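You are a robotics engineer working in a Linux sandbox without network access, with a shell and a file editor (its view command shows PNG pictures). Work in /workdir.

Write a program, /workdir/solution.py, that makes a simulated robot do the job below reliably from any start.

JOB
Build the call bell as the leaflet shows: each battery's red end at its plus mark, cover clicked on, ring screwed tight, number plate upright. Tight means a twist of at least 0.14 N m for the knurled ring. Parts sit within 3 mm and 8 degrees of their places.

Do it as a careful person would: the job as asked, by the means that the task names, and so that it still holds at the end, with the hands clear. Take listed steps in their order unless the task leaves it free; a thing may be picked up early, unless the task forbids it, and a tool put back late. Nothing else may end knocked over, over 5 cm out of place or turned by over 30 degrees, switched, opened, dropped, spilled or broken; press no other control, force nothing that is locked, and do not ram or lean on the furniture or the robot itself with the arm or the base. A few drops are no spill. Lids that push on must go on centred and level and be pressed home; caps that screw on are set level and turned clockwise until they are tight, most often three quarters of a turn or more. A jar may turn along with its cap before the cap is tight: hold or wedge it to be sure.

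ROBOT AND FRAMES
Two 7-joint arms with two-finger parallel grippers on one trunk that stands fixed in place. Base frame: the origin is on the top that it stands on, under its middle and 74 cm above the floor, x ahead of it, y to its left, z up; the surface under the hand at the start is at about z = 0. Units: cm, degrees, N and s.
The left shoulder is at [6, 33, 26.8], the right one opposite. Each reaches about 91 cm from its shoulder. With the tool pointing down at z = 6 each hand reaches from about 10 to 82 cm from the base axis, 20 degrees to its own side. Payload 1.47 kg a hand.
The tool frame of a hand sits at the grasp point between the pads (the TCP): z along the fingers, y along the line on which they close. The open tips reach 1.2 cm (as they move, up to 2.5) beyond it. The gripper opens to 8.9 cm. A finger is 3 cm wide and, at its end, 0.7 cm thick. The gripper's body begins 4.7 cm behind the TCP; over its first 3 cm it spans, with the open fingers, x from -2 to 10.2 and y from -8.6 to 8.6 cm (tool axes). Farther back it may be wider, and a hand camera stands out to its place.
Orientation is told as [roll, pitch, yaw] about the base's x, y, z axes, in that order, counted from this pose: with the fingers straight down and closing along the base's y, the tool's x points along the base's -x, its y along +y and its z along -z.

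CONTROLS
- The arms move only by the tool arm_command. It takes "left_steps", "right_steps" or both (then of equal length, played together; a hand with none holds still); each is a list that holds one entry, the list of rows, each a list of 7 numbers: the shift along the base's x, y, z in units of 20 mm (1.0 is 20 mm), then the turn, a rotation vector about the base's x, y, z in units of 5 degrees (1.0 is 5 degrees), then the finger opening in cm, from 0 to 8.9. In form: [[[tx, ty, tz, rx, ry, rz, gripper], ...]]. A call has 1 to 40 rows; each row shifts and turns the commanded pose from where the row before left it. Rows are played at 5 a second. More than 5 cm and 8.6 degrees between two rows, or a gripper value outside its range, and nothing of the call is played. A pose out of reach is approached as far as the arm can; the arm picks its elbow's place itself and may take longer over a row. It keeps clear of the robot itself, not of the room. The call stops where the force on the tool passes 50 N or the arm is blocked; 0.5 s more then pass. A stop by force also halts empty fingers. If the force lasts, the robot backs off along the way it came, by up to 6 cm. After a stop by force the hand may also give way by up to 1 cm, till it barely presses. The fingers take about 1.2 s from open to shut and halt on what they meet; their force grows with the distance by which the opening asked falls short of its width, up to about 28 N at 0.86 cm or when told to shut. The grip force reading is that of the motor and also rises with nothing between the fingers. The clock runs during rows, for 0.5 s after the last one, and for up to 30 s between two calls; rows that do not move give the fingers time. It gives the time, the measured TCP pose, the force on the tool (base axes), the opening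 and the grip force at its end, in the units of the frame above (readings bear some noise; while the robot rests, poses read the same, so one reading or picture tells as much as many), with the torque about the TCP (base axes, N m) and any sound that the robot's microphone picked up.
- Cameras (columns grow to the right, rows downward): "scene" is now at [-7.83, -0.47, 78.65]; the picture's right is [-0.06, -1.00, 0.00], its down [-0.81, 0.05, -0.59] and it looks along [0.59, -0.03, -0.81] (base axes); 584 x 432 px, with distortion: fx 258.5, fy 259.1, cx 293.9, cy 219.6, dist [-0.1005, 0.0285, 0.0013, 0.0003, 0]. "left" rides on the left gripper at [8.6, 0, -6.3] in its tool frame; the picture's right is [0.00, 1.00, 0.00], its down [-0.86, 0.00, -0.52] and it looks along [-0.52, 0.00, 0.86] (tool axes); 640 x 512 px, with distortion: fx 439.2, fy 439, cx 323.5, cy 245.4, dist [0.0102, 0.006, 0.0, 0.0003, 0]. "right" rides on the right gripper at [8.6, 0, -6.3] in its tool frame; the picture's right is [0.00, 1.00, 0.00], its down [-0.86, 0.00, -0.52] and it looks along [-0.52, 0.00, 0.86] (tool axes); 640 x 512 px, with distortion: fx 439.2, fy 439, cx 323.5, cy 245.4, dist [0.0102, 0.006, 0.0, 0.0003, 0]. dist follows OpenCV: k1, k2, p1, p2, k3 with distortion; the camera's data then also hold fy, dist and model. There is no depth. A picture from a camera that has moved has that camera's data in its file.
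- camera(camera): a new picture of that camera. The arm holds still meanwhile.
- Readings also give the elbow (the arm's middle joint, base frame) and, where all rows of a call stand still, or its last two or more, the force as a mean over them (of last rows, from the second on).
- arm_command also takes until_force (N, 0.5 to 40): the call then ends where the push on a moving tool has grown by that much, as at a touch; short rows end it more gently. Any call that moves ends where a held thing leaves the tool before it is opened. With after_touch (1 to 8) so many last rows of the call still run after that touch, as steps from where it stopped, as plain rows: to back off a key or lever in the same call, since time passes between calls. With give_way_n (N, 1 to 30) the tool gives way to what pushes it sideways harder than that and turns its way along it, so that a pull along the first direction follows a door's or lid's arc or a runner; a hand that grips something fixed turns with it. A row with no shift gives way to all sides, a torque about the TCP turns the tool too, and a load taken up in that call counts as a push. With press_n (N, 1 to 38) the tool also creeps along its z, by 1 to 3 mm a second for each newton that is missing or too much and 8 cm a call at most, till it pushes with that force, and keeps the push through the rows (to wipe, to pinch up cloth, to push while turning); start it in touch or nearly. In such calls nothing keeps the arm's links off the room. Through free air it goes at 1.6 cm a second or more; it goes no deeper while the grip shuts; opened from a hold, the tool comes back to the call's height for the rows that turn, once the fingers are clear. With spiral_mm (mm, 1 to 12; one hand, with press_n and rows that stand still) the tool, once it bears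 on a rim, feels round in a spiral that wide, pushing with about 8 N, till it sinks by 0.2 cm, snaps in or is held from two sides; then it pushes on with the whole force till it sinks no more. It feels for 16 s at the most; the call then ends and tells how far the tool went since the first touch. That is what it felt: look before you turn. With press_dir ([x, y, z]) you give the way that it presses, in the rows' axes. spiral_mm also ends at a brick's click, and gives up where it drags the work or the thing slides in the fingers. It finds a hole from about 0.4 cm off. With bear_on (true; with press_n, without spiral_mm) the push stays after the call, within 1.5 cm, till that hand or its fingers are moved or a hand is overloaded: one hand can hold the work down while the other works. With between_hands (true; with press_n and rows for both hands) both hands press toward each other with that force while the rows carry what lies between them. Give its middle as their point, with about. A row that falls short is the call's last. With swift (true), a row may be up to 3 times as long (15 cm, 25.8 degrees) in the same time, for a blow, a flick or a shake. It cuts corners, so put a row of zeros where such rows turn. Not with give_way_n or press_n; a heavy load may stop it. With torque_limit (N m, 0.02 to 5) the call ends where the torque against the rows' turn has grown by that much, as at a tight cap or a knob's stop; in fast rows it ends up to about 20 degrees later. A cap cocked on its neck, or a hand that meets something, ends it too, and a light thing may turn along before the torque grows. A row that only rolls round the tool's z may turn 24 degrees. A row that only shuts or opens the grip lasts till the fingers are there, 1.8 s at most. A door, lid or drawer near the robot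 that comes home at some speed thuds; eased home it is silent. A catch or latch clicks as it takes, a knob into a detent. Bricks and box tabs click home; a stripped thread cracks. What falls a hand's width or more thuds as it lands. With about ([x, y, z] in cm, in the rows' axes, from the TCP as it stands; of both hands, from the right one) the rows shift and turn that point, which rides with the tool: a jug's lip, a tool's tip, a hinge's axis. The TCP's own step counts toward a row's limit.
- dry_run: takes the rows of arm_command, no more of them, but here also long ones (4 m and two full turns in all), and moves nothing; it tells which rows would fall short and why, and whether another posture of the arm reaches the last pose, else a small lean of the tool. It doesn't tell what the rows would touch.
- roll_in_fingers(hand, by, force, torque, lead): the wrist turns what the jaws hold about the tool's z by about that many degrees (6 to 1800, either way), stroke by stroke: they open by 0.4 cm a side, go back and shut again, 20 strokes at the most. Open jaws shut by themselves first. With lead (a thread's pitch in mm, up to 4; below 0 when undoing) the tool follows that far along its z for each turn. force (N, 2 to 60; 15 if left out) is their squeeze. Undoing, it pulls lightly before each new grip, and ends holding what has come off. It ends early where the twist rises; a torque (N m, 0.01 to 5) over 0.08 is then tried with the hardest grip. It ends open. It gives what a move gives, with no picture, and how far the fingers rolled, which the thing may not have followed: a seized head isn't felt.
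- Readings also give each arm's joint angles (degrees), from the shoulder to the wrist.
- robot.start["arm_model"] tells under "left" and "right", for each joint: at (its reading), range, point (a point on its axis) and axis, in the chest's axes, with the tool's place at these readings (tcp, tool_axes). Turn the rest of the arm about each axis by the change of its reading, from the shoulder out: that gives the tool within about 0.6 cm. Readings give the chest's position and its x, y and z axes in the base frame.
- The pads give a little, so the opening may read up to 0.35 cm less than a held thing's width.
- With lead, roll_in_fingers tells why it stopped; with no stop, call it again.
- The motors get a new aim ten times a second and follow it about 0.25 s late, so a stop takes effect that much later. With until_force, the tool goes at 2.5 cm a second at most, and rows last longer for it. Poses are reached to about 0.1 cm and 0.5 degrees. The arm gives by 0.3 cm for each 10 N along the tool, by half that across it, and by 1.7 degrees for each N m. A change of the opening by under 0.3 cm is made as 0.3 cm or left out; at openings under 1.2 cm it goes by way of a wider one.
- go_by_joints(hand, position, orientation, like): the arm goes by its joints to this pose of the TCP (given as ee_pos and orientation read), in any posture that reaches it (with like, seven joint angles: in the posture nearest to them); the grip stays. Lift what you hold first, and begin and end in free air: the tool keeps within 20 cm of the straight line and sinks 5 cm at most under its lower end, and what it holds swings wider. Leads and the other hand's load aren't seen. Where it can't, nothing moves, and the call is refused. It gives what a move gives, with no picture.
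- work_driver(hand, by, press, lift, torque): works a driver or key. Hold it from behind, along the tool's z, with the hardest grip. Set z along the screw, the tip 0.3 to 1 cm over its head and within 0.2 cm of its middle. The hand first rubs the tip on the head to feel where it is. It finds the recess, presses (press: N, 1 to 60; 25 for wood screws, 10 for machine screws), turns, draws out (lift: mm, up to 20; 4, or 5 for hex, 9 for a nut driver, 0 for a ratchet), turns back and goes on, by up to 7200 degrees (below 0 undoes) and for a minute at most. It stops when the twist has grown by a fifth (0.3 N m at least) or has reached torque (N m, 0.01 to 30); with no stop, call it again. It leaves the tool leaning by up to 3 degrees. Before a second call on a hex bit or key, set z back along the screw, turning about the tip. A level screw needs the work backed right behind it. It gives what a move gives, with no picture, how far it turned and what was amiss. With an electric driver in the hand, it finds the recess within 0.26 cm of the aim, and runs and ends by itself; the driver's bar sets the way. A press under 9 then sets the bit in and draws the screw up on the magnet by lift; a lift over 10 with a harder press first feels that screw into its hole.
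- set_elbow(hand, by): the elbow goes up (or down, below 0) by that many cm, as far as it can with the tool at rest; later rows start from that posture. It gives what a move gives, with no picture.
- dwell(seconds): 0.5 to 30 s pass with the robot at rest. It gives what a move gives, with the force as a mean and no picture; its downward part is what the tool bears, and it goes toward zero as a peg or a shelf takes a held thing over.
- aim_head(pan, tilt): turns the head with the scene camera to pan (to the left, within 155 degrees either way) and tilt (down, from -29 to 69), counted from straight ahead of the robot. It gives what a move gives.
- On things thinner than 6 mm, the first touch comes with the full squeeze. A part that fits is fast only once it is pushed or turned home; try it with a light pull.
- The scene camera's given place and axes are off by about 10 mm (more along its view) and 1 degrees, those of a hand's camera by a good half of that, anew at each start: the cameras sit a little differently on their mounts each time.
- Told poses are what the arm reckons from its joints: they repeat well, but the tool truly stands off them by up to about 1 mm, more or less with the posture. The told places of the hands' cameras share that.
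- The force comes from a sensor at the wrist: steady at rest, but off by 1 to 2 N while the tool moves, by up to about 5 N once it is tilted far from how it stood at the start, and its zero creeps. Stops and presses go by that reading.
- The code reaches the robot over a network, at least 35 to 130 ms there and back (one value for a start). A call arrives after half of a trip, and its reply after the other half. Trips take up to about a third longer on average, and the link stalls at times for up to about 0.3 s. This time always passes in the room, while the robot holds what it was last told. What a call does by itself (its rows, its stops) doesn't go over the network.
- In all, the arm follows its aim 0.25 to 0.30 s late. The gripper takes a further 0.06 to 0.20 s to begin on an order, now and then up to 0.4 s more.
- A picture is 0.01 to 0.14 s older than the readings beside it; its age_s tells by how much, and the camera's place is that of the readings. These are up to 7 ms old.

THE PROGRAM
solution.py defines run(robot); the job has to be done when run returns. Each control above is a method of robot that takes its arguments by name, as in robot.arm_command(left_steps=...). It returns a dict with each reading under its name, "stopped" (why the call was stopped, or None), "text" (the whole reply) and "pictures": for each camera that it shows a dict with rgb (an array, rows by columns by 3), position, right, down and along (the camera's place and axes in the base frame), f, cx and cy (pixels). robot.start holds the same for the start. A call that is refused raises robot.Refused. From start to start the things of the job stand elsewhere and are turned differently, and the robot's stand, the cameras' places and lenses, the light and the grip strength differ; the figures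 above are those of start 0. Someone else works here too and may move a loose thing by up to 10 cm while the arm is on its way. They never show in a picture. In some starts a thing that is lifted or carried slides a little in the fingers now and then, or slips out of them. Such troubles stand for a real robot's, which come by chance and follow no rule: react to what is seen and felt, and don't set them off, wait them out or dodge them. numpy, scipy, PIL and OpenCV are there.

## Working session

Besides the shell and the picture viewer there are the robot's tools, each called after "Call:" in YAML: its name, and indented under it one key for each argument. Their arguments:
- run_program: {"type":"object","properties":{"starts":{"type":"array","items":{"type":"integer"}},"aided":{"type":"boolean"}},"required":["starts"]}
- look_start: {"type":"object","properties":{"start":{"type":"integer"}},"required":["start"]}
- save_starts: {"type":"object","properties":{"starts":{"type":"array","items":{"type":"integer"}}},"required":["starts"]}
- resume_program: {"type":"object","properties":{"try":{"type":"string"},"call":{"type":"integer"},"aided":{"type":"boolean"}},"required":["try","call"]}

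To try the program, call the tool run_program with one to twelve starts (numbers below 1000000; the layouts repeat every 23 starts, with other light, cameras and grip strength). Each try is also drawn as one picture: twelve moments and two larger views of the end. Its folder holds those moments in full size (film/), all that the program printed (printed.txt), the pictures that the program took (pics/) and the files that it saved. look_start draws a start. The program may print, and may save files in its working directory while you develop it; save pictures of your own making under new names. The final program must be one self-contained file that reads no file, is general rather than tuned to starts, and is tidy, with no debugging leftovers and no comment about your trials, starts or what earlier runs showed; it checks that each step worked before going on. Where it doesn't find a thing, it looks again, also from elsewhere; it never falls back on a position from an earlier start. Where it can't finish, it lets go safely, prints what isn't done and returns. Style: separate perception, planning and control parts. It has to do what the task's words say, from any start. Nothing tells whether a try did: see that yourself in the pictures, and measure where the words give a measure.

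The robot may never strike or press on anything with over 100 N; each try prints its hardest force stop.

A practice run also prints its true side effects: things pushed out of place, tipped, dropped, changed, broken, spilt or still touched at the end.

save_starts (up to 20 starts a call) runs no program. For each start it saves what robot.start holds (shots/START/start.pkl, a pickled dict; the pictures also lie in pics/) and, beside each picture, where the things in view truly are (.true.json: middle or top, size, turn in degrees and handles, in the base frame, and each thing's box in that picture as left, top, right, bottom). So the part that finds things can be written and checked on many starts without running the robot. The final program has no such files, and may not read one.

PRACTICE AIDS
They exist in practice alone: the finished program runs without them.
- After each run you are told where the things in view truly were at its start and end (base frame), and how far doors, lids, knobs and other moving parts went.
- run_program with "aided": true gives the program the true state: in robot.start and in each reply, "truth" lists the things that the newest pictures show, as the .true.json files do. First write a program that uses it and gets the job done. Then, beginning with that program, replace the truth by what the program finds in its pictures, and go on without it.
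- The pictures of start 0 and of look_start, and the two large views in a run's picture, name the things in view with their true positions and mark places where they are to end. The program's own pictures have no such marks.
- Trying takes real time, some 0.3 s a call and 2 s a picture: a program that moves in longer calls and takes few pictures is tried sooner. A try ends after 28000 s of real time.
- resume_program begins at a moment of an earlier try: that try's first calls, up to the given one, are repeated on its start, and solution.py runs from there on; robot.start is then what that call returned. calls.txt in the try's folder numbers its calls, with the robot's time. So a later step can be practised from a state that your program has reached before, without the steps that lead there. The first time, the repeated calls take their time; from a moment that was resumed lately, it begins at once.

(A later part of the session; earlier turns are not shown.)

```bash
cd /workdir && cat src/c1_views.py src/c2_search.py
```

```text
# ======================================================================================
# Perception: pictures, and models fitted to their edges
# ======================================================================================

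def told_pose(picture):
    axes = np.transpose([picture["right"], picture["down"], picture["along"]])
    return pose(picture["position"], Rotation.from_matrix(axes).as_matrix())


class Camera:
    """What has been learned about a camera: how it truly sits, and how it shows the table's colour."""

    def __init__(self, mount=None):
        self.mount = mount
        self.error = np.eye(4)
        self.calibrated = False
        self.table = None


class View:
    """One picture, with the gripper's place at that moment if the camera rides on one."""

    def __init__(self, camera, picture, opening=None, robot_bodies=()):
        self.camera, self.opening, self.robot_bodies = camera, opening, list(robot_bodies)
        self.told = told_pose(picture)
        self.tool = None if camera.mount is None else self.told @ inverse(camera.mount)
        self.focal = np.array([picture["f"], picture.get("fy", picture["f"])], float)
        self.centre = np.array([picture["cx"], picture["cy"]], float)
        self.lens = np.array(picture.get("dist", np.zeros(5)), float)
        self.rgb = cv2.GaussianBlur(np.asarray(picture["rgb"], np.float32)[..., :3], (0, 0), 0.8)
        self.size = np.array(self.rgb.shape[1::-1])
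        self.cache = {}

    @property
    def frame(self):
        return self.told @ self.camera.error

    @property
    def eye(self):
        return self.frame[:3, 3]

    def project(self, points):
        back = inverse(self.frame)
        x, y, z = back[:3, :3] @ np.reshape(points, (-1, 3)).T + back[:3, 3:]
        x, y = x / np.maximum(z, 0.5), y / np.maximum(z, 0.5)
        k1, k2, p1, p2, k3 = self.lens
        r = np.minimum(x * x + y * y, 2.5)
        gain = 1 + r * (k1 + r * (k2 + r * k3)) + 2 * np.clip(p1 * y + p2 * x, -0.01, 0.01)
        pixels = np.stack([(x * gain + p2 * r) * self.focal[0], (y * gain + p1 * r) * self.focal[1]], -1) + self.centre
        return pixels.reshape(*np.shape(points)[:-1], 2)

    def rays(self, pixels):
        matrix = np.c_[np.diag([*self.focal, 1])[:, :2], [*self.centre, 1]]
        flat = cv2.undistortPoints(np.array(pixels, float).reshape(-1, 1, 2), matrix, self.lens)[:, 0]
        return unit(np.c_[flat, np.ones(len(flat))] @ self.frame[:3, :3].T)

    def on_level(self, pixels, height):
        """Where the rays through the pixels meet the level plane at that height."""
        rays = self.rays(pixels)
        return self.eye + rays * ((height - self.eye[2]) / np.minimum(rays[:, 2:], -0.05))

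    def indices(self, pixels):
        return tuple(np.clip(pixels[..., k] + 0.5, 0, self.size[k] - 1).astype(int) for k in (1, 0))

    def read(self, image, pixels):
        """The values of an image at the nearest pixels."""
        return image[self.indices(pixels)]

    def shows(self, points, things=()):
        """Which points lie in the picture, and are hidden neither by the fingers nor by the things."""
        pixels = self.project(points)
        shown = ((pixels > 4) & (pixels < self.size - 5)).all(1)
        if self.tool is not None:
            back = inverse(self.tool)
            eye, local = apply(back, self.eye), apply(back, points)
            for box in finger_boxes(self.opening) + link_boxes(self.opening):
                shown &= ~box.hides(eye, local, 0.15 if self.camera.calibrated else 1.3)
        nearer = points + 0.3 * unit(self.eye - points)
        for thing in things:
            if shown.any() and thing.may_hide(self.eye, points[shown]):
                shown &= ~thing.hides(self.eye, nearer, 1.0 if thing.kind == "leaflet" else 0.05)
        return shown


def outline(thing, view, others, spacing=7.0):
    """Points on the thing's edges that the view shows, in the thing's frame, and the edges' normals in the picture."""
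    if thing.imprint is not None:
        shown = view.shows(apply(thing.frame, thing.imprint[0]), others)
        return thing.imprint[0][shown], thing.imprint[1][shown]
    step = spacing * np.linalg.norm(thing.middle - view.eye) / view.focal[0]
    eye = apply(inverse(thing.frame), view.eye)
    lines = [line for solid in thing.shape.solids + thing.shape.marks for line in solid.edges(eye, step)]
    points, directions = (np.concatenate(column) for column in zip(*lines))
    placed = apply(thing.frame, points)
    along = view.project(apply(thing.frame, points + 0.01 * directions)) - view.project(placed)
    shown = view.shows(placed, others) & ~thing.hides(view.eye, placed, -0.04)
    shown &= np.linalg.norm(along, axis=1) > 0.0025 * spacing / step
    if thing.shape.soft:
        across = 0.06 * unit(np.cross(points - eye, directions))
        beside = [thing.hides(view.eye, apply(thing.frame, 2 * (points + side * across) - eye), 0) for side in (-1, 1)]
        shown &= ~(beside[0] & beside[1])
    return points[shown], (unit(along) @ [[0, 1], [-1, 0]])[shown]


def nearest_edges(view, pixels, normals, reach):
    """The strongest edge within reach along each normal, and whether there is one."""
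    steps = np.arange(-reach - 1.5, reach + 1.6, 0.5)
    where = (pixels[:, None] + steps[:, None] * normals[:, None]).astype(np.float32)
    sideways = (normals @ [[0, 1], [-1, 0]]).astype(np.float32)[:, None]
    profile = sum(cv2.remap(view.rgb, where + k * sideways, None, cv2.INTER_LINEAR) for k in (-1.5, 0, 1.5)) / 3
    slope = np.linalg.norm(profile[:, 4:] - profile[:, :-4], axis=2)
    left, middle, right = slope[:, :-2], slope[:, 1:-1], slope[:, 2:]
    peaks = middle * (middle >= left) * (middle > right)
    best = (np.sqrt(peaks) * np.exp(-0.5 * (steps[3:-3] / reach) ** 2)).argmax(1)
    a, b, c = (values[np.arange(len(best)), best] for values in (left, peaks, right))
    offset = steps[3:-3][best] + 0.5 * np.clip(0.5 * (c - a) / np.maximum(2 * b - a - c, 1e-6), -1, 1)
    return pixels + offset[:, None] * normals, b > 3.0 + 0.02 * profile.mean((1, 2))


def fit_edges(thing, views, others, spread, reaches=(3, 2, 1.5), axes=None, camera=None):
    """Moves the thing, and a camera on its mount if one is given, till the model's edges lie on the pictures'.

    spread is how far the thing may go in each of its six freedoms (along the base's axes or the given ones).
    Returns the share of edge points that agree with each view.
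    """
    start, pivot = thing.frame, pose(thing.middle, axes)
    spread = np.r_[spread, [1.0] * 6 * (camera is not None)]

    def place(values):
        values = values * spread
        thing.frame = pivot @ nudge(values[:6]) @ inverse(pivot) @ start
        if camera is not None:
            camera.error = mount @ nudge(values[6:])

    def misses(values):
        place(values)
        return [((view.project(apply(thing.frame, points)) - edges) * normals).sum(1)
                for view, points, normals, edges, _ in matches]

    mount = None if camera is None else camera.error
    values = np.zeros(len(spread))
    for reach in reaches:
        matches = []
        for view in views:
            points, normals = outline(thing, view, others)
            if len(points):
                edges, found = nearest_edges(view, view.project(apply(thing.frame, points)), normals, reach)
                matches.append((view, points[found], normals[found], edges[found], len(points)))
        if sum(len(match[1]) for match in matches) < 12:
            place(np.zeros(len(spread)))
            return np.zeros(len(views))
        for _ in range(4):
            miss = np.concatenate(misses(values))
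            rates = np.transpose([np.concatenate(misses(values + step)) - miss for step in 0.01 * np.eye(len(values))]) / 0.01
            weighted = rates.T / (1 + (miss / (0.3 * reach)) ** 2)
            values = values - np.linalg.solve(weighted @ rates + np.eye(len(values)), weighted @ miss + values)
        place(values)
    shares = {match[0]: (np.abs(miss) < 1.0).sum() / match[4] for match, miss in zip(matches, misses(values))}
    return np.array([shares.get(view, 0.0) for view in views])


# ======================================================================================
# Perception: searching the pictures for things
# ======================================================================================

def ramp(values, zero, one):
    return np.clip((values - zero) / (one - zero), 0, 1)


def tones(view):
    """Lightness, redness and blueness of each pixel, on a log scale on which the table is zero."""
    logs = np.log((view.rgb * (120 / view.camera.table).astype(np.float32) + 6) / 126)
    return 0.6 * logs[..., 0] + 0.4 * logs[..., 1], logs[..., 0] - logs[..., 1], logs[..., 2] - logs[..., 1]


def likeness(view, colour):
    """How much each pixel looks like that colour, from 0 to 1."""
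    if colour not in view.cache:
        light, red, blue = tones(view)
        pale, ruddy = blue - red, red + 0.45 * blue
        view.cache[colour] = {
            "red": lambda: ramp(ruddy, 0.2, 0.4) * np.maximum(ramp(red + 0.8 * light, 0.2, 0.4), ramp(red, 0.78, 0.95)),
            "cloth": lambda: ramp(ruddy, 0.35, 0.5) * ramp(light, -1.5, -1.2) * ramp(red, 1.0, 0.85),
            "green": lambda: ramp(red, -0.05, -0.18) * ramp(blue, 0.03, -0.08) * ramp(light, 0.55, 0.35),
            "brass": lambda: np.maximum(ramp(blue, -0.28, -0.45) * ramp(red, -0.25, -0.1) * ramp(ruddy, 0.25, 0.1),
                                        ramp(light, 0.4, 0.55) * ramp(pale, 0.1, -0.1)),
            "dark": lambda: ramp(light, -0.25, -0.7) * ramp(ruddy, 0.45, 0.3) * ramp(blue, -0.55, -0.35),
            "white": lambda: ramp(pale, 0.04, 0.12) * ramp(light, -0.4, -0.1),
            "grey": lambda: ramp(pale, 0.02, 0.14) * ramp(light, 0.1, -0.1) * ramp(light, -1.1, -0.8) * ramp(ruddy, 0.1, 0.04),
            "print": lambda: ramp(pale, 0.04, 0.11) * ramp(light, -1.0, -0.6) * ramp(ruddy, 0.1, 0.04),
            "cream": lambda: ramp(pale, -0.24, -0.12) * ramp(light, -0.8, -0.4) * ramp(ruddy, 0.15, 0.08),
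            "wood": lambda: ramp(pale, -0.12, -0.24) * ramp(blue, -0.55, -0.38) * ramp(ruddy, 0.25, 0.12) * ramp(red, 0, 0.08),
        }[colour]().astype(np.float16)
    return view.cache[colour]


def edge_pixels(view):
    """Which pixels lie on an edge, and for each pixel the direction of the normal."""
    lifted = 16 * np.sqrt(view.rgb + 10)
    dx, dy = cv2.Sobel(lifted, cv2.CV_32F, 1, 0), cv2.Sobel(lifted, cv2.CV_32F, 0, 1)
    xx, xy, yy = (dx * dx).sum(2), (dx * dy).sum(2), (dy * dy).sum(2)
    strength, direction = np.sqrt(xx + yy), 0.5 * np.arctan2(2 * xy, xx - yy)
    low = max(14.0, 2.8 * float(np.median(strength)))
    slopes = [(4 * strength * wave(direction)).astype(np.int16) for wave in (np.cos, np.sin)]
    return cv2.Canny(*slopes, 4 * low, 7 * low, L2gradient=True) > 0, direction


def edge_distances(view):
    """For eight directions of the normal, each pixel's distance from the nearest edge that runs so."""
    if "edges" not in view.cache:
        edges, direction = edge_pixels(view)
        view.cache["edges"] = np.stack([
            np.minimum(cv2.distanceTransform(np.uint8(~(edges & (np.cos(2 * direction - k * np.pi / 4) > 0.7))), cv2.DIST_L2, 3), 60)
            for k in range(8)]).astype(np.float16)
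    return view.cache["edges"]


def open_pixels(view, things):
    """The part of the picture that shows neither the robot nor one of the things."""
    mask = np.zeros(view.rgb.shape[:2], np.uint8)
    mask[2:-2, 2:-2] = 1
    bodies = [apply(thing.frame, solid.corners()) for thing in things if "board" not in thing.kind
              for solid in thing.shape.solids] + view.robot_bodies
    if view.tool is not None:
        swell = 0.1 if view.camera.calibrated else 1.0
        bodies += [apply(view.tool, box.corners(swell)) for box in finger_boxes(view.opening) + link_boxes(view.opening)]
    for corners in bodies:
        ahead = apply(inverse(view.frame), corners)[:, 2] > 0.6
        if ahead.any():
            cv2.fillConvexPoly(mask, cv2.convexHull(np.int32(np.rint(view.project(corners[ahead])))), 0)
    return mask


def scatter(frame, pivot, values):
    """Copies of a pose, each shifted and turned about the pivot by a row of values."""
    turns = Rotation.from_rotvec(values[:, 3:], degrees=True).as_matrix()
    frames = np.tile(frame, (len(values), 1, 1))
    frames[:, :3, :3] = turns @ frame[:3, :3]
    frames[:, :3, 3] = pivot + turns @ (frame[:3, 3] - pivot) + values[:, :3]
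    return frames


class Search:
    """Looks for a thing in some views, leaving out the other things' pixels and what lies behind its supports."""

    def __init__(self, thing, views, others, supports=()):
        self.thing, self.shape, self.views, self.supports = thing, thing.shape, views, supports
        self.masks = [open_pixels(view, others) for view in views]
        self.random = np.random.default_rng(0)

    def colour_score(self, frames):
        """For each pose, how well the colours are there where the thing would have them."""
        score = 1.0
        for colour, points in self.shape.paint.items():
            hits, seen = 0.0, 0.15
            for view, mask in zip(self.views, self.masks):
                pixels = view.project(apply(frames, points))
                visible = view.read(mask, pixels)
                hits = hits + (visible * view.read(likeness(view, colour), pixels)).mean(1, dtype=float)
                seen = seen + visible.mean(1)
            score = score * (hits / seen) ** (1 / len(self.shape.paint))
        return score

    def edge_score(self, frames, outlines, slack):
        """For each pose, the share of its outlines that lies within about slack cm of an edge."""
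        hits, seen = 0.0, 0.15
        for view, mask, (points, normals) in zip(self.views, self.masks, outlines):
            if len(points):
                pixels = view.project(apply(frames, points))
                bins = np.rint(np.arctan2(normals[:, 1], normals[:, 0]) * 8 / np.pi).astype(int) % 8
                tolerance = max(1.5, slack * view.focal[0] / np.linalg.norm(frames[0, :3, 3] - view.eye))
                gaps = edge_distances(view)[(bins, *view.indices(pixels))].astype(np.float32)
                visible = view.read(mask, pixels)
                hits = hits + (visible / (1 + (gaps / tolerance) ** 2)).mean(1)
                seen = seen + visible.mean(1)
        return hits / seen

    def outlines(self, thing):
        result = []
        for view in self.views:
            size = thing.shape.reach * view.focal[0] / np.linalg.norm(thing.middle - view.eye)
            result.append(outline(thing, view, self.supports, np.clip(size / 7, 3, 22)))
        return result

    def score(self, thing):
        frames = thing.frame[None]
        return float(np.sqrt(self.colour_score(frames) * self.edge_score(frames, self.outlines(thing), 0.05))[0])

    def refine(self, frame, spread, rounds=12, count=160, axes=np.eye(3)):
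        """The best pose near the given one, by drawing poses ever closer around the best ones."""
        thing = self.thing.at(frame)
        root = np.kron(np.eye(2), axes) * spread
        covariance = root @ root.T
        for index in range(rounds):
            if index % 3 == 0:
                outlines = self.outlines(thing)
            values = self.random.normal(size=(count, 6)) @ np.linalg.cholesky(covariance + 1e-8 * np.eye(6)).T
            frames = scatter(thing.frame, thing.middle, values)
            slack = 0.32 * np.sqrt(np.trace(covariance[:3, :3]))
            best = values[np.argsort(self.colour_score(frames) + 1.5 * self.edge_score(frames, outlines, slack))[-count // 9:]]
            thing.frame = scatter(thing.frame, thing.middle, best.mean(0)[None])[0]
            covariance = 0.35 * covariance + 0.65 * best.T @ best / len(best)
        return thing

    def guesses(self, rests, allowed, count):
        """Likely poses, each one of the resting poses shifted and turned on the table, that lie well apart."""
        colour, points = list(self.shape.paint.items())[-1]
        frames = []
        for view, mask in zip(self.views, self.masks):
            rows, columns = np.nonzero((likeness(view, colour) > 0.5) & (mask > 0))
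            if len(rows):
                chosen = self.random.integers(len(rows), size=2500)
                values = np.c_[np.zeros((2500, 5)), self.random.uniform(0, 360, 2500)]
                tries = scatter(np.eye(4), np.zeros(3), values) @ np.array(rests)[self.random.integers(len(rests), size=2500)]
                anchors = apply(tries, points[self.random.integers(len(points), size=2500)][:, None])[:, 0]
                tries[:, :2, 3] += (view.on_level(np.c_[columns, rows][chosen], anchors[:, 2:]) - anchors)[:, :2]
                frames.append(tries[allowed(tries[:, :3, 3])])
        frames = np.concatenate(frames) if frames else np.zeros((0, 4, 4))
        scores = self.colour_score(frames) if len(frames) else np.zeros(0)
        result = []
        while len(result) < count and len(frames) and scores.max() > 0.25:
            result.append(frames[scores.argmax()])
            apart = np.linalg.norm(frames[:, :3, 3] - result[-1][:3, 3], axis=1) > 0.6 * self.shape.reach
            frames, scores = frames[apart], scores[apart]
        return result

    def find(self, rests, allowed, count=4):
        """Where the views may show the thing, best first."""
        size = 0.12 * self.shape.reach + 0.3
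        found = []
        for guess in self.guesses(rests, allowed, count):
            for yaw in self.shape.mistakes:
                start = turned_about(apply(guess, self.shape.middle), yaw * UP, guess)
                thing = self.refine(start, (size, size, 0, 0, 0, 14), 9, 110)
                thing.score = self.score(thing)
                found.append(thing)
        return sorted(found, key=lambda thing: -thing.score)
```

```bash
cd /workdir && cat src/c3_scene.py src/f_scout.py
```

```text
# ======================================================================================
# Perception: what stands where
# ======================================================================================

LEVELS = (0.0, 1.0)
CONVINCING = 0.55
ON_TABLE = (0.3, 0.3, 0.01, 0.03, 0.03, 2)


def table_colour(views):
    """The commonest colour of the top in front of the robot."""
    spots = grid(np.arange(12.0, 80), np.arange(-30.0, 35), [0])
    samples = []
    for view in views:
        pixels = view.project(spots)
        samples.append(view.read(view.rgb, pixels[view.read(open_pixels(view, ()), pixels) > 0]) + 1)
    samples = np.concatenate(samples)
    samples = samples[samples.sum(1) > 0.6 * np.median(samples.sum(1))]
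    hues = np.log(samples[:, [0, 2]] / samples[:, 1:2])
    near = cKDTree(hues).query_ball_point(hues[::10], 0.05)
    return np.median(samples[max(near, key=len)], axis=0)


def within_reach(places):
    return (places[:, 0] > -12) & (np.linalg.norm(places[:, :2], axis=1) < 105) & (np.abs(places[:, 1]) < 68)


def search_for(thing, views, others, allowed=within_reach, levels=LEVELS):
    """The convincing finds of a thing that stands on the table or, if it is a part, at one of the levels; best first."""
    rests = [shift(z=level) for level in (levels if thing.kind in PARTS else [0.0])]
    found = []
    for find in Search(thing, views, others).find(rests, allowed):
        if find.score > CONVINCING - 0.15 * (thing.kind == "leaflet") and all(
                np.linalg.norm(find.middle - other.middle) > 0.55 * thing.shape.reach for other in found):
            found.append(find)
    return found


def find_boards(views, others):
    """The two boards: of all that look like one, the best two that do not overlap."""
    pairs = [(a, b) for a in search_for(Thing("battery board"), views, others) + [None]
             for b in search_for(Thing("parts board"), views, others) + [None]
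             if a is None or b is None or np.linalg.norm(a.middle - b.middle) > 14]
    boards = [board for board in max(pairs, key=lambda pair: sum(b.score for b in pair if b)) if board]
    for board in boards:
        fit_edges(board, views, others, ON_TABLE)
    return boards


def face_cradles(board, views, others):
    """Turns the battery board so that its posts are on the side where the views show them."""
    feet = np.array([stud.frame[:3, 3] for stud in board.shape.studs])
    sides = [board.frame, board.frame @ turn(z=180)]
    contrasts = []
    for frame in sides:
        values = [0.0]
        for view in views:
            patches = apply(frame, feet[:, None] + spread_over(0.45, 0.55, [-0.2], 7))
            shown = view.shows(patches.reshape(-1, 3), others).reshape(patches.shape[:2]).all(1)
            greys = np.log(view.read(view.rgb, view.project(patches[shown])).sum(-1) + 20)
            values += list(greys.std(1))
        contrasts.append(np.median(values))
    board.frame = sides[int(np.argmax(contrasts))]


def find_plate(board, views, others):
    """The plate in its stand, at either side of the parts board; the board is turned to match."""
    search = Search(Thing("plate"), views, others)
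    tries = []
    for side in (board.frame, board.frame @ turn(z=180)):
        plate = search.refine(side @ STAND, (0.25, 0.25, 0, 1, 1, 1.5), 6)
        plate.score = search.score(plate)
        tries.append((plate, side))
    plate, board.frame = max(tries, key=lambda pair: pair[0].score)
    return plate if plate.score > 0.45 else None


def find_cloth(views, things):
    """Points that fill the room which the red cloth may take up, or None."""
    step = 1.25
    xs, ys = np.arange(0, 115, step), np.arange(-60, 75, step)
    points = grid(xs, ys, np.arange(0.6, 13.5, step))
    votes, vetoes = np.zeros(len(points), bool), np.zeros(len(points), bool)
    for view in views:
        mask = cv2.morphologyEx(np.uint8(likeness(view, "cloth") > 0.5), cv2.MORPH_CLOSE, np.ones((11, 11)))
        pixels = view.project(points)
        shown = view.read(open_pixels(view, things), pixels) > 0
        votes |= shown & (view.read(mask, pixels) > 0)
        vetoes |= shown & (view.read(mask, pixels) == 0)
    filled = (votes & ~vetoes).reshape(len(xs), len(ys), -1)
    _, labels, stats, _ = cv2.connectedComponentsWithStats(np.uint8(filled[..., :2].any(2)))
    ground = (labels > 0) & (stats[labels, cv2.CC_STAT_AREA] * step ** 2 > 50)
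    heights = 1.5 + 1.7 * step * distance_transform_edt(ground)
    filled &= ground[..., None] & (points[:, 2].reshape(filled.shape) < heights[..., None])
    return cKDTree(points[filled.ravel()]) if filled.any() else None


def find_plus_marks(foot, views):
    """For each battery bay, the way along the foot's y (1 or -1) to its red plus mark."""
    cross = np.r_[spread_over(0.4, 0, [1.7]), spread_over(0, 0.4, [1.7])]
    ways = []
    for bay in BAYS:
        redness = []
        for way in (-1, 1):
            points = apply(foot.frame, cross + (bay, HOLDER[1] + 1.63 * way, 0))
            colours = np.concatenate([view.read(view.rgb, view.project(points[view.shows(points, [foot])])) for view in views])
            redness.append(np.median(colours[:, 0] - colours[:, 1]) if len(colours) else np.nan)
        if not abs(redness[1] - redness[0]) > 8:
            raise Trouble("the plus marks cannot be made out")
        ways.append(1 if redness[1] > redness[0] else -1)
    return ways


def calibrate(camera, foot, views, others):
    """Finds how a camera truly sits on its hand from several views of the foot; tells whether they agree."""
    corners = foot.shape.solids[0].corners()
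    sightings = []
    for view in views:
        search = Search(foot, [view], others)
        seen = search.refine(foot.frame, (1.0, 1.0, 0.5, 0.5, 0.5, 4), 15)
        if fit_edges(seen, [view], others, (0.5, 0.5, 0.5, 1, 1, 2), (6, 4, 2, 1.5))[0] > 0.35:
            sightings.append((view, view.project(apply(seen.frame, corners))))
    if len(sightings) < max(3, len(views) - 1):
        return False

    def misses(values):
        camera.error, foot.frame = nudge(values[:6]), standing(values[6], values[7], 0, values[8])
        return np.r_[np.ravel([view.project(apply(foot.frame, corners)) - pixels for view, pixels in sightings]) / 2, values[:6]]

    misses(least_squares(misses, [0, 0, 0, 0, 0, 0, *foot.frame[:2, 3], yaw_of(foot.frame)], loss="soft_l1").x)
    camera.calibrated = True
    shares = fit_edges(foot, views, others, (0.3, 0.3, 0.001, 0.001, 0.001, 2), (6, 4, 3, 2, 1.5), camera=camera)
    print("calibrate", shares, np.r_[difference(camera.error, np.eye(4))], foot.frame[:3, 3], yaw_of(foot.frame))  # DEV
    camera.calibrated = shares.min() > 0.25
    if not camera.calibrated:
        camera.error = np.eye(4)
    return camera.calibrated


def straightened(thing):
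    """The pose of a thing; one that is round about its x is rolled so that its z points up."""
    if thing.shape.axis != 0:
        return thing.frame
    along = thing.frame[:3, 0]
    side = unit(np.cross(UP, along))
    return pose(thing.middle, np.c_[along, side, np.cross(along, side)]) @ pose(-thing.shape.middle)


def levelled(thing, levels):
    """The thing's pose if it lies flat at one of the levels, or None if it clearly does not."""
    frame = straightened(thing)
    tilt = angle_between(frame[:3, 2], UP)
    frame = turned_about(thing.middle, unit(np.cross(frame[:3, 2], UP)) * tilt, frame)
    sink = min((level - frame[2, 3] for level in levels), key=abs, default=np.inf)
    return shift(z=sink) @ frame if tilt < (15 if thing.shape.soft else 7) and abs(sink) < 0.45 else None


def pin_down(thing, views, others, seats=()):
    """Fits a part in all its freedoms to close views, starting from its pose; returns its score in each view.

    A pose that is level, on the table, a board or one of the seats, is preferred if it fits about as well.
    """
    supports = [other for other in others if other.kind == "foot" and other.distance(thing.middle) < 3.5]
    apart = [other for other in others if other not in supports]
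    search = Search(thing, views, apart, supports)
    spread = np.array((0.5, 0.3, 0.4, 3, 8, 4) if thing.kind == "plate" else (0.5, 0.5, 0.5, 14, 14, 8))
    fits = []
    for scale in (1.0, 1.0, 1.3, 0.3):
        fit = search.refine(thing.frame, scale * spread, 15, axes=thing.frame[:3, :3])
        fits.append((fit_edges(fit, views, others, (0.3, 0.3, 0.3, 4, 4, 4)).mean(), fit))
    share, best = max(fits, key=lambda pair: pair[0])
    levels = [seat[2, 3] for seat in seats if np.linalg.norm((seat - best.frame)[:2, 3]) < 0.5]
    if not any(foot.distance(best.frame[:3, 3]) < 0.3 for foot in supports):
        levels += LEVELS
    frame = levelled(best, levels)
    if frame is not None:
        flat = thing.at(frame)
        flat_share = fit_edges(flat, views, others, (0.3, 0.3, 0.04, 0.05, 0.05, 3), (4, 3, 2, 1.5)).mean()
        print("   level %.2f %.2f tilt %.1f" % (flat_share, share, angle_between(best.frame[:3, 2], UP)))  # DEV
        if flat_share > share - 0.12:
            best = flat
    thing.frame = straightened(best)
    return np.array([Search(thing, [view], apart, supports).score(thing) for view in views])


def take_imprint(part, view, others, doubt):
    """Fits a held part whose place along the pads is in doubt, and notes every edge that it shows between them."""
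    axes, part.imprint = view.tool[:3, :3], None
    level = np.c_[unit(np.cross(axes[:, 1], UP)), axes[:, 1], UP]
    if doubt > 0.3:
        part.frame = Search(part, [view], ()).refine(part.frame, (doubt, 0.02, 0.02, 0, 0.3, 0), 15, axes=level).frame
    share = fit_edges(part, [view], others, (0.12, 0.05, 0.004, 0.1, 0.4, 0.3), (6, 4, 2, 1.5), level)[0]
    edges, direction = edge_pixels(view)
    pixels, normals = np.argwhere(edges)[:, ::-1], np.c_[np.cos(direction[edges]), np.sin(direction[edges])]
    inside = part.hides(view.eye, view.eye + 30 * view.rays(pixels), 0.06)
    points, turned = outline(part, view, (), 2.0)
    covered = ~view.shows(apply(part.frame, points), others)
    points, turned = points[covered], turned[covered]
    if inside.any():
        pixels, normals = pixels[inside][::1 + inside.sum() // 500], normals[inside][::1 + inside.sum() // 500]
        pixels, found = nearest_edges(view, pixels, normals, 1.5)
        track = view.eye + np.arange(4, 18, 0.05)[:, None] * view.rays(pixels)[:, None]
        spots = track[np.arange(len(track)), np.maximum(part.distance(track), 0).argmin(1)]
        found &= view.shows(spots, others)
        points, turned = np.r_[points, apply(inverse(part.frame), spots[found])], np.r_[turned, normals[found]]
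    part.imprint = points, turned
    print("   imprint", part.kind, "%.2f" % share, len(points), (np.abs(turned[:, 1]) > 0.5).sum())  # DEV


def imprint_match(part, view):
    """The share of the imprint's crosswise edges, which any slide between the pads would move, that the view shows."""
    points, normals = outline(part, view, ())
    crosswise = np.abs(normals[:, 1]) > 0.5
    if not crosswise.any():
        return 0.0
    pixels = view.project(apply(part.frame, points[crosswise]))
    edges, found = nearest_edges(view, pixels, normals[crosswise], 2)
    return float((found & (np.linalg.norm(edges - pixels, axis=1) < 1.2)).mean())


def fit_load(part, view):
    """Follows a part that may have slid or swung between the pads; tells whether it is made out, and whether it has."""
    axes, steady = view.tool[:3, :3], imprint_match(part, view)
    fits = [(steady + 0.15, part)]
    for scale in (0.2, 0.5, 1.0, 1.5) if steady < 0.7 else ():
        slid = Search(part, [view], ()).refine(part.frame, scale * np.array((0.5, 0.02, 0.5, 0.3, 10, 0.3)), 15, axes=axes)
        fit_edges(slid, [view], (), (0.2, 0.03, 0.2, 0.2, 3, 0.2), axes=axes)
        offset, spin = difference(slid.frame, part.frame)
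        fits.append((imprint_match(slid, view) - 0.08 * np.linalg.norm(offset) - 0.005 * np.linalg.norm(spin), slid))
    match, best = max(fits, key=lambda pair: pair[0])
    change = np.r_[difference(inverse(view.tool) @ best.frame, inverse(view.tool) @ part.frame)]  # DEV
    print("   load", part.kind, np.array([f[0] for f in fits]), "change", change, "score %.2f" % match)  # DEV
    if match > 0.4:
        part.frame = best.frame
    return match > 0.4, best is not part


def follow_foot(foot, view, others):
    """Corrects the foot's pose by one close view; tells whether the view shows it about where it was."""
    fits = []
    for start in (foot.frame, Search(foot, [view], others).refine(foot.frame, (0.4, 0.4, 0, 0, 0, 2), 9).frame):
        fit = foot.at(start)
        fits.append((fit_edges(fit, [view], others, (0.2, 0.2, 0.02, 0.08, 0.08, 1), (6, 4, 2, 1.5))[0] + 0.05 * (not fits), fit))
    share, fit = max(fits, key=lambda pair: pair[0])
    print("   foot", np.array([f[0] for f in fits]), "change", np.r_[difference(fit.frame, foot.frame)])  # DEV
    if share > 0.4:
        foot.frame = standing(*fit.frame[:2, 3], 0, yaw_of(fit.frame))
    return share > 0.4


# ======================================================================================
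# The job: looking around
# ======================================================================================

STATIONS = [(0, 38, 36), (0, 24, 8), (0, 46, 10), (0, 68, 10),
            (1, 26, -20), (0, 12, 14), (0, 62, 34), (0, 84, 8), (1, 48, -32), (1, 68, -16), (1, 12, -12)]
CLOSE = (20, 27, 36)
KIT = {"battery": 2, "cover": 1, "module": 1, "button": 1, "ring": 1, "plate": 1}


class Scout:
    """Takes the pictures that perception needs, and keeps the world up to date."""

    def __init__(self, link, mover):
        self.link, self.mover, self.planner, self.arms = link, mover, mover.planner, mover.arms
        self.world = self.planner.world
        pictures = link.robot.start["pictures"]
        self.cameras = {arm: Camera(inverse(arm.tool) @ told_pose(pictures[arm.hand])) for arm in self.arms}
        self.foot, self.fitted = Thing("foot"), []

    def robot_bodies(self, looking=None):
        bodies = [solid.corners() for solid in MAST]
        for arm in self.arms:
            bodies += arm.chain.bodies(arm.joints)[:1 if arm is looking else None]
        return bodies

    def snap(self, arm):
        picture = self.link.call("camera", camera=arm.hand)["pictures"][arm.hand]
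        return View(self.cameras[arm], picture, arm.opening, self.robot_bodies(arm))

    def look_at(self, arm, target, distances, earlier=(), **options):
        self.mover.travel(arm, self.planner.viewpoints(arm, target, distances, [view.eye for view in earlier], **options))
        return self.snap(arm)

    def overview(self):
        """A picture from the head."""
        self.link.call("aim_head", pan=10, tilt=60)
        view = View(Camera(), self.link.call("camera", camera="scene")["pictures"]["scene"], robot_bodies=self.robot_bodies())
        view.camera.table = table_colour([view])
        return view

    def tour(self, stations):
        """Wide views from those of the stations that can be reached."""
        views = []
        for index, x, y in stations:
            try:
                views.append(self.look_at(self.arms[index], np.array([x, y, 0.0]), [52], tilts=(0, 10, 20)))
            except NoWay:
                continue
        for camera in {view.camera for view in views if view.camera.table is None}:
            camera.table = table_colour([view for view in views if view.camera is camera])
        return views

    def survey(self):
        """Finds the whole kit and what stands around it; returns the ways to the plus marks."""
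        self.mover.clear_view()
        overview, views, stations = self.overview(), self.tour(STATIONS[:4]), STATIONS[4:]
        while True:
            leaflets = search_for(Thing("leaflet"), views + [overview], [])[:1]
            feet = search_for(self.foot, views, leaflets)
            if leaflets and feet or not stations:
                break
            views += self.tour([stations.pop(0)])
        if not feet:
            raise Trouble("the foot is nowhere to be seen")
        self.foot.frame = feet[0].frame
        self.world.things, self.world.unseen = leaflets + [self.foot], 12.0
        self.take_stock(views)
        self.world.unseen = 3.0
        close = self.calibrate(self.arms[0])
        for leaflet in leaflets:
            leaflet.frame = Search(leaflet, views, []).refine(leaflet.frame, (1.2, 1.2, 0, 0, 0, 2)).frame
        while not self.take_stock(views) and stations:
            views += self.tour([stations.pop(0)])
        self.world.unseen = 0.0
        return find_plus_marks(self.foot, close)

    def take_stock(self, views):
        """Finds the boards, the parts and the cloth afresh; tells whether nothing is missing."""
        things = self.world.things = self.world.all("leaflet", "foot")
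        things += find_boards(views, things)
        for kind, count in list(KIT.items())[:-1]:
            things += search_for(Thing(kind), views, things)[:count]
        for board in self.world.all("parts board"):
            things += filter(None, [find_plate(board, views, self.world.besides(board))])
        for board in self.world.all("battery board"):
            face_cradles(board, views, self.world.besides(board))
        self.world.cloth = find_cloth(views, things)
        print("stock", [(t.kind, t.middle.round(1).tolist(), round(yaw_of(t.frame)), round(t.score, 2)) for t in things])  # DEV
        return all(len(self.world.all(kind)) == count for kind, count in KIT.items())

    def calibrate(self, arm):
        """Learns how the arm's camera sits, from views all round the foot; returns those views."""
        camera = self.cameras[arm]
        for _ in range(3):
            views = []
            for distance, tilts in ((31, (0, 16)), (21, (44, 31)), (29, (44, 31)), (20, (0, 16)), (23, (44, 31))):
                views.append(self.look_at(arm, self.foot.middle, [distance, distance + 9], views, tilts=tilts))
            if camera.table is None:
                camera.table = table_colour(views)
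            if calibrate(camera, self.foot, views, self.world.besides(self.foot)):
                return views
            self.find_again(self.foot, arm, views[-1:])
        raise Trouble(f"the {arm.hand} camera could not be matched to the foot")

    def prepare(self, arm):
        if not self.cameras[arm].calibrated:
            self.calibrate(arm)

    def find_again(self, thing, arm, views):
        """Searches for a thing that is not where it was: in these views, then around its last place, then everywhere."""
        def tries():
            yield views
            wide = []
            for distance in (38, 48):
                if self.planner.viewpoints(arm, thing.middle, [distance]):
                    wide.append(self.look_at(arm, thing.middle, [distance], wide))
                    yield wide
            yield self.tour(STATIONS[:4])
            if arm.load is None:
                yield self.tour(STATIONS[4:])

        others = self.world.besides(thing)
        on_foot = self.world.besides(thing, self.foot) + [Thing(kind, self.foot.frame @ seat) for kind, seat in self.fitted]
        for group in filter(None, tries()):
            found = search_for(thing, group, others)
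            if not found and thing is not self.foot:
                found = search_for(thing, group, on_foot, lambda places: self.foot.distance(places) < 1.0, (FLOOR, 2.4, 3.5))
            print("again", thing.kind, [(t.middle.round(1).tolist(), round(t.score, 2)) for t in found])  # DEV
            if found:
                thing.frame = found[0].frame
                return
        raise Trouble(f"the {thing.kind} is nowhere to be seen")

    def close_views(self, target):
        """Two close views of a spot from different sides, by the working arm if it can."""
        for arm in self.mover.by_turns():
            if self.planner.viewpoints(arm, target, CLOSE):
                self.prepare(arm)
                first = self.look_at(arm, target, CLOSE)
                return arm, [first, self.look_at(arm, target, CLOSE, [first])]
        raise NoWay("no hand can get a look at it")

    def locate(self, part, seats):
        """Finds exactly how a part lies, which may be in one of these seats on the foot, and the things beside it."""
        for _ in range(4):
            arm, views = self.close_views(part.middle)
            if self.foot.distance(part.middle) < 3.5 and not self.refit(self.foot, views):
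                self.find_foot(arm, views[-1])
            scores = pin_down(part, views, self.world.besides(part), [self.foot.frame @ seat for seat in seats])
            print("locate", part.kind, part.middle, "yaw %.1f tilt %.1f" % (yaw_of(part.frame), angle_between(part.frame[:3, 2], UP)), scores)  # DEV
            if scores.min() > 0.5 and scores.mean() > 0.6:
                for board in self.world.all("battery board", "parts board"):
                    if board.distance(part.middle) < 3.5 and self.refit(board, views) and board.shape.studs:
                        face_cradles(board, views, self.world.besides(board))
                        print("   board", board.middle, yaw_of(board.frame))  # DEV
                return
            self.find_again(part, arm, views[-1:])
        raise Trouble(f"the {part.kind} cannot be made out clearly")

    def refit(self, thing, views):
        """Corrects the pose of the foot or a board; tells whether the views show it about where it was."""
        fit = thing.at(thing.frame)
        shares = fit_edges(fit, views, self.world.besides(thing), ON_TABLE, (8, 5, 3, 1.5))
        print("   refit", thing.kind, shares, np.r_[difference(fit.frame, thing.frame)])  # DEV
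        if shares.mean() > 0.35:
            thing.frame = standing(*fit.frame[:2, 3], 0, yaw_of(fit.frame))
        return shares.mean() > 0.35

    def find_foot(self, arm, view):
        """Finds the foot after it has been moved."""
        for _ in range(3):
            self.find_again(self.foot, arm, [view])
            view = self.look_at(arm, self.foot.middle, [26, 34])
            if follow_foot(self.foot, view, self.world.besides(self.foot)):
                return
        raise Trouble("the foot cannot be made out clearly")

    def check_foot(self, arm, view):
        """Corrects the foot's pose by a view from above it, or finds it again and gives up the present move."""
        if not follow_foot(self.foot, view, self.world.besides(self.foot)):
            self.find_foot(arm, view)
            raise Trouble("the foot has been moved")

    def check_part(self, arm, part):
        """Corrects a part's pose by a view from right above it."""
        view, seen = self.snap(arm), part.at(part.frame)
        share = fit_edges(seen, [view], self.world.besides(part), (0.15, 0.15, 0.01, 0.3, 0.3, 2), (6, 4, 2, 1.5))[0]
        print("   check", part.kind, "%.2f" % share, np.r_[difference(seen.frame, part.frame)])  # DEV
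        if share < 0.33 or np.linalg.norm(seen.middle - part.middle) > 0.45:
            raise Trouble(f"the {part.kind} is no longer where it was")
        part.frame = seen.frame

    def note_load(self, arm, doubt=0.12):
        """Notes how a part sits in the fingers while it rests on its support."""
        view = self.snap(arm)
        arm.load.frame = view.tool @ arm.hold
        take_imprint(arm.load, view, self.world.besides(arm.load), doubt)
        arm.hold, arm.slid = inverse(view.tool) @ arm.load.frame, False

    def check_load(self, arm):
        """Finds how the load sits in the fingers by now; returns the view."""
        view = self.snap(arm)
        arm.load.frame = view.tool @ arm.hold
        seen, slid = fit_load(arm.load, view)
        arm.hold, arm.slid = inverse(view.tool) @ arm.load.frame, arm.slid or slid or not seen
        if not seen or slid and arm.load.kind == "plate":
            raise Trouble(f"the {arm.load.kind} has slid in the fingers")
        return view

    def mount(self, part, seat):
        """Notes that a part now belongs to the foot."""
        self.world.things.remove(part)
        self.fitted.append((part.kind, seat))
        self.foot.shape = foot_shape([(SHAPES[kind], frame) for kind, frame in self.fitted])
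```

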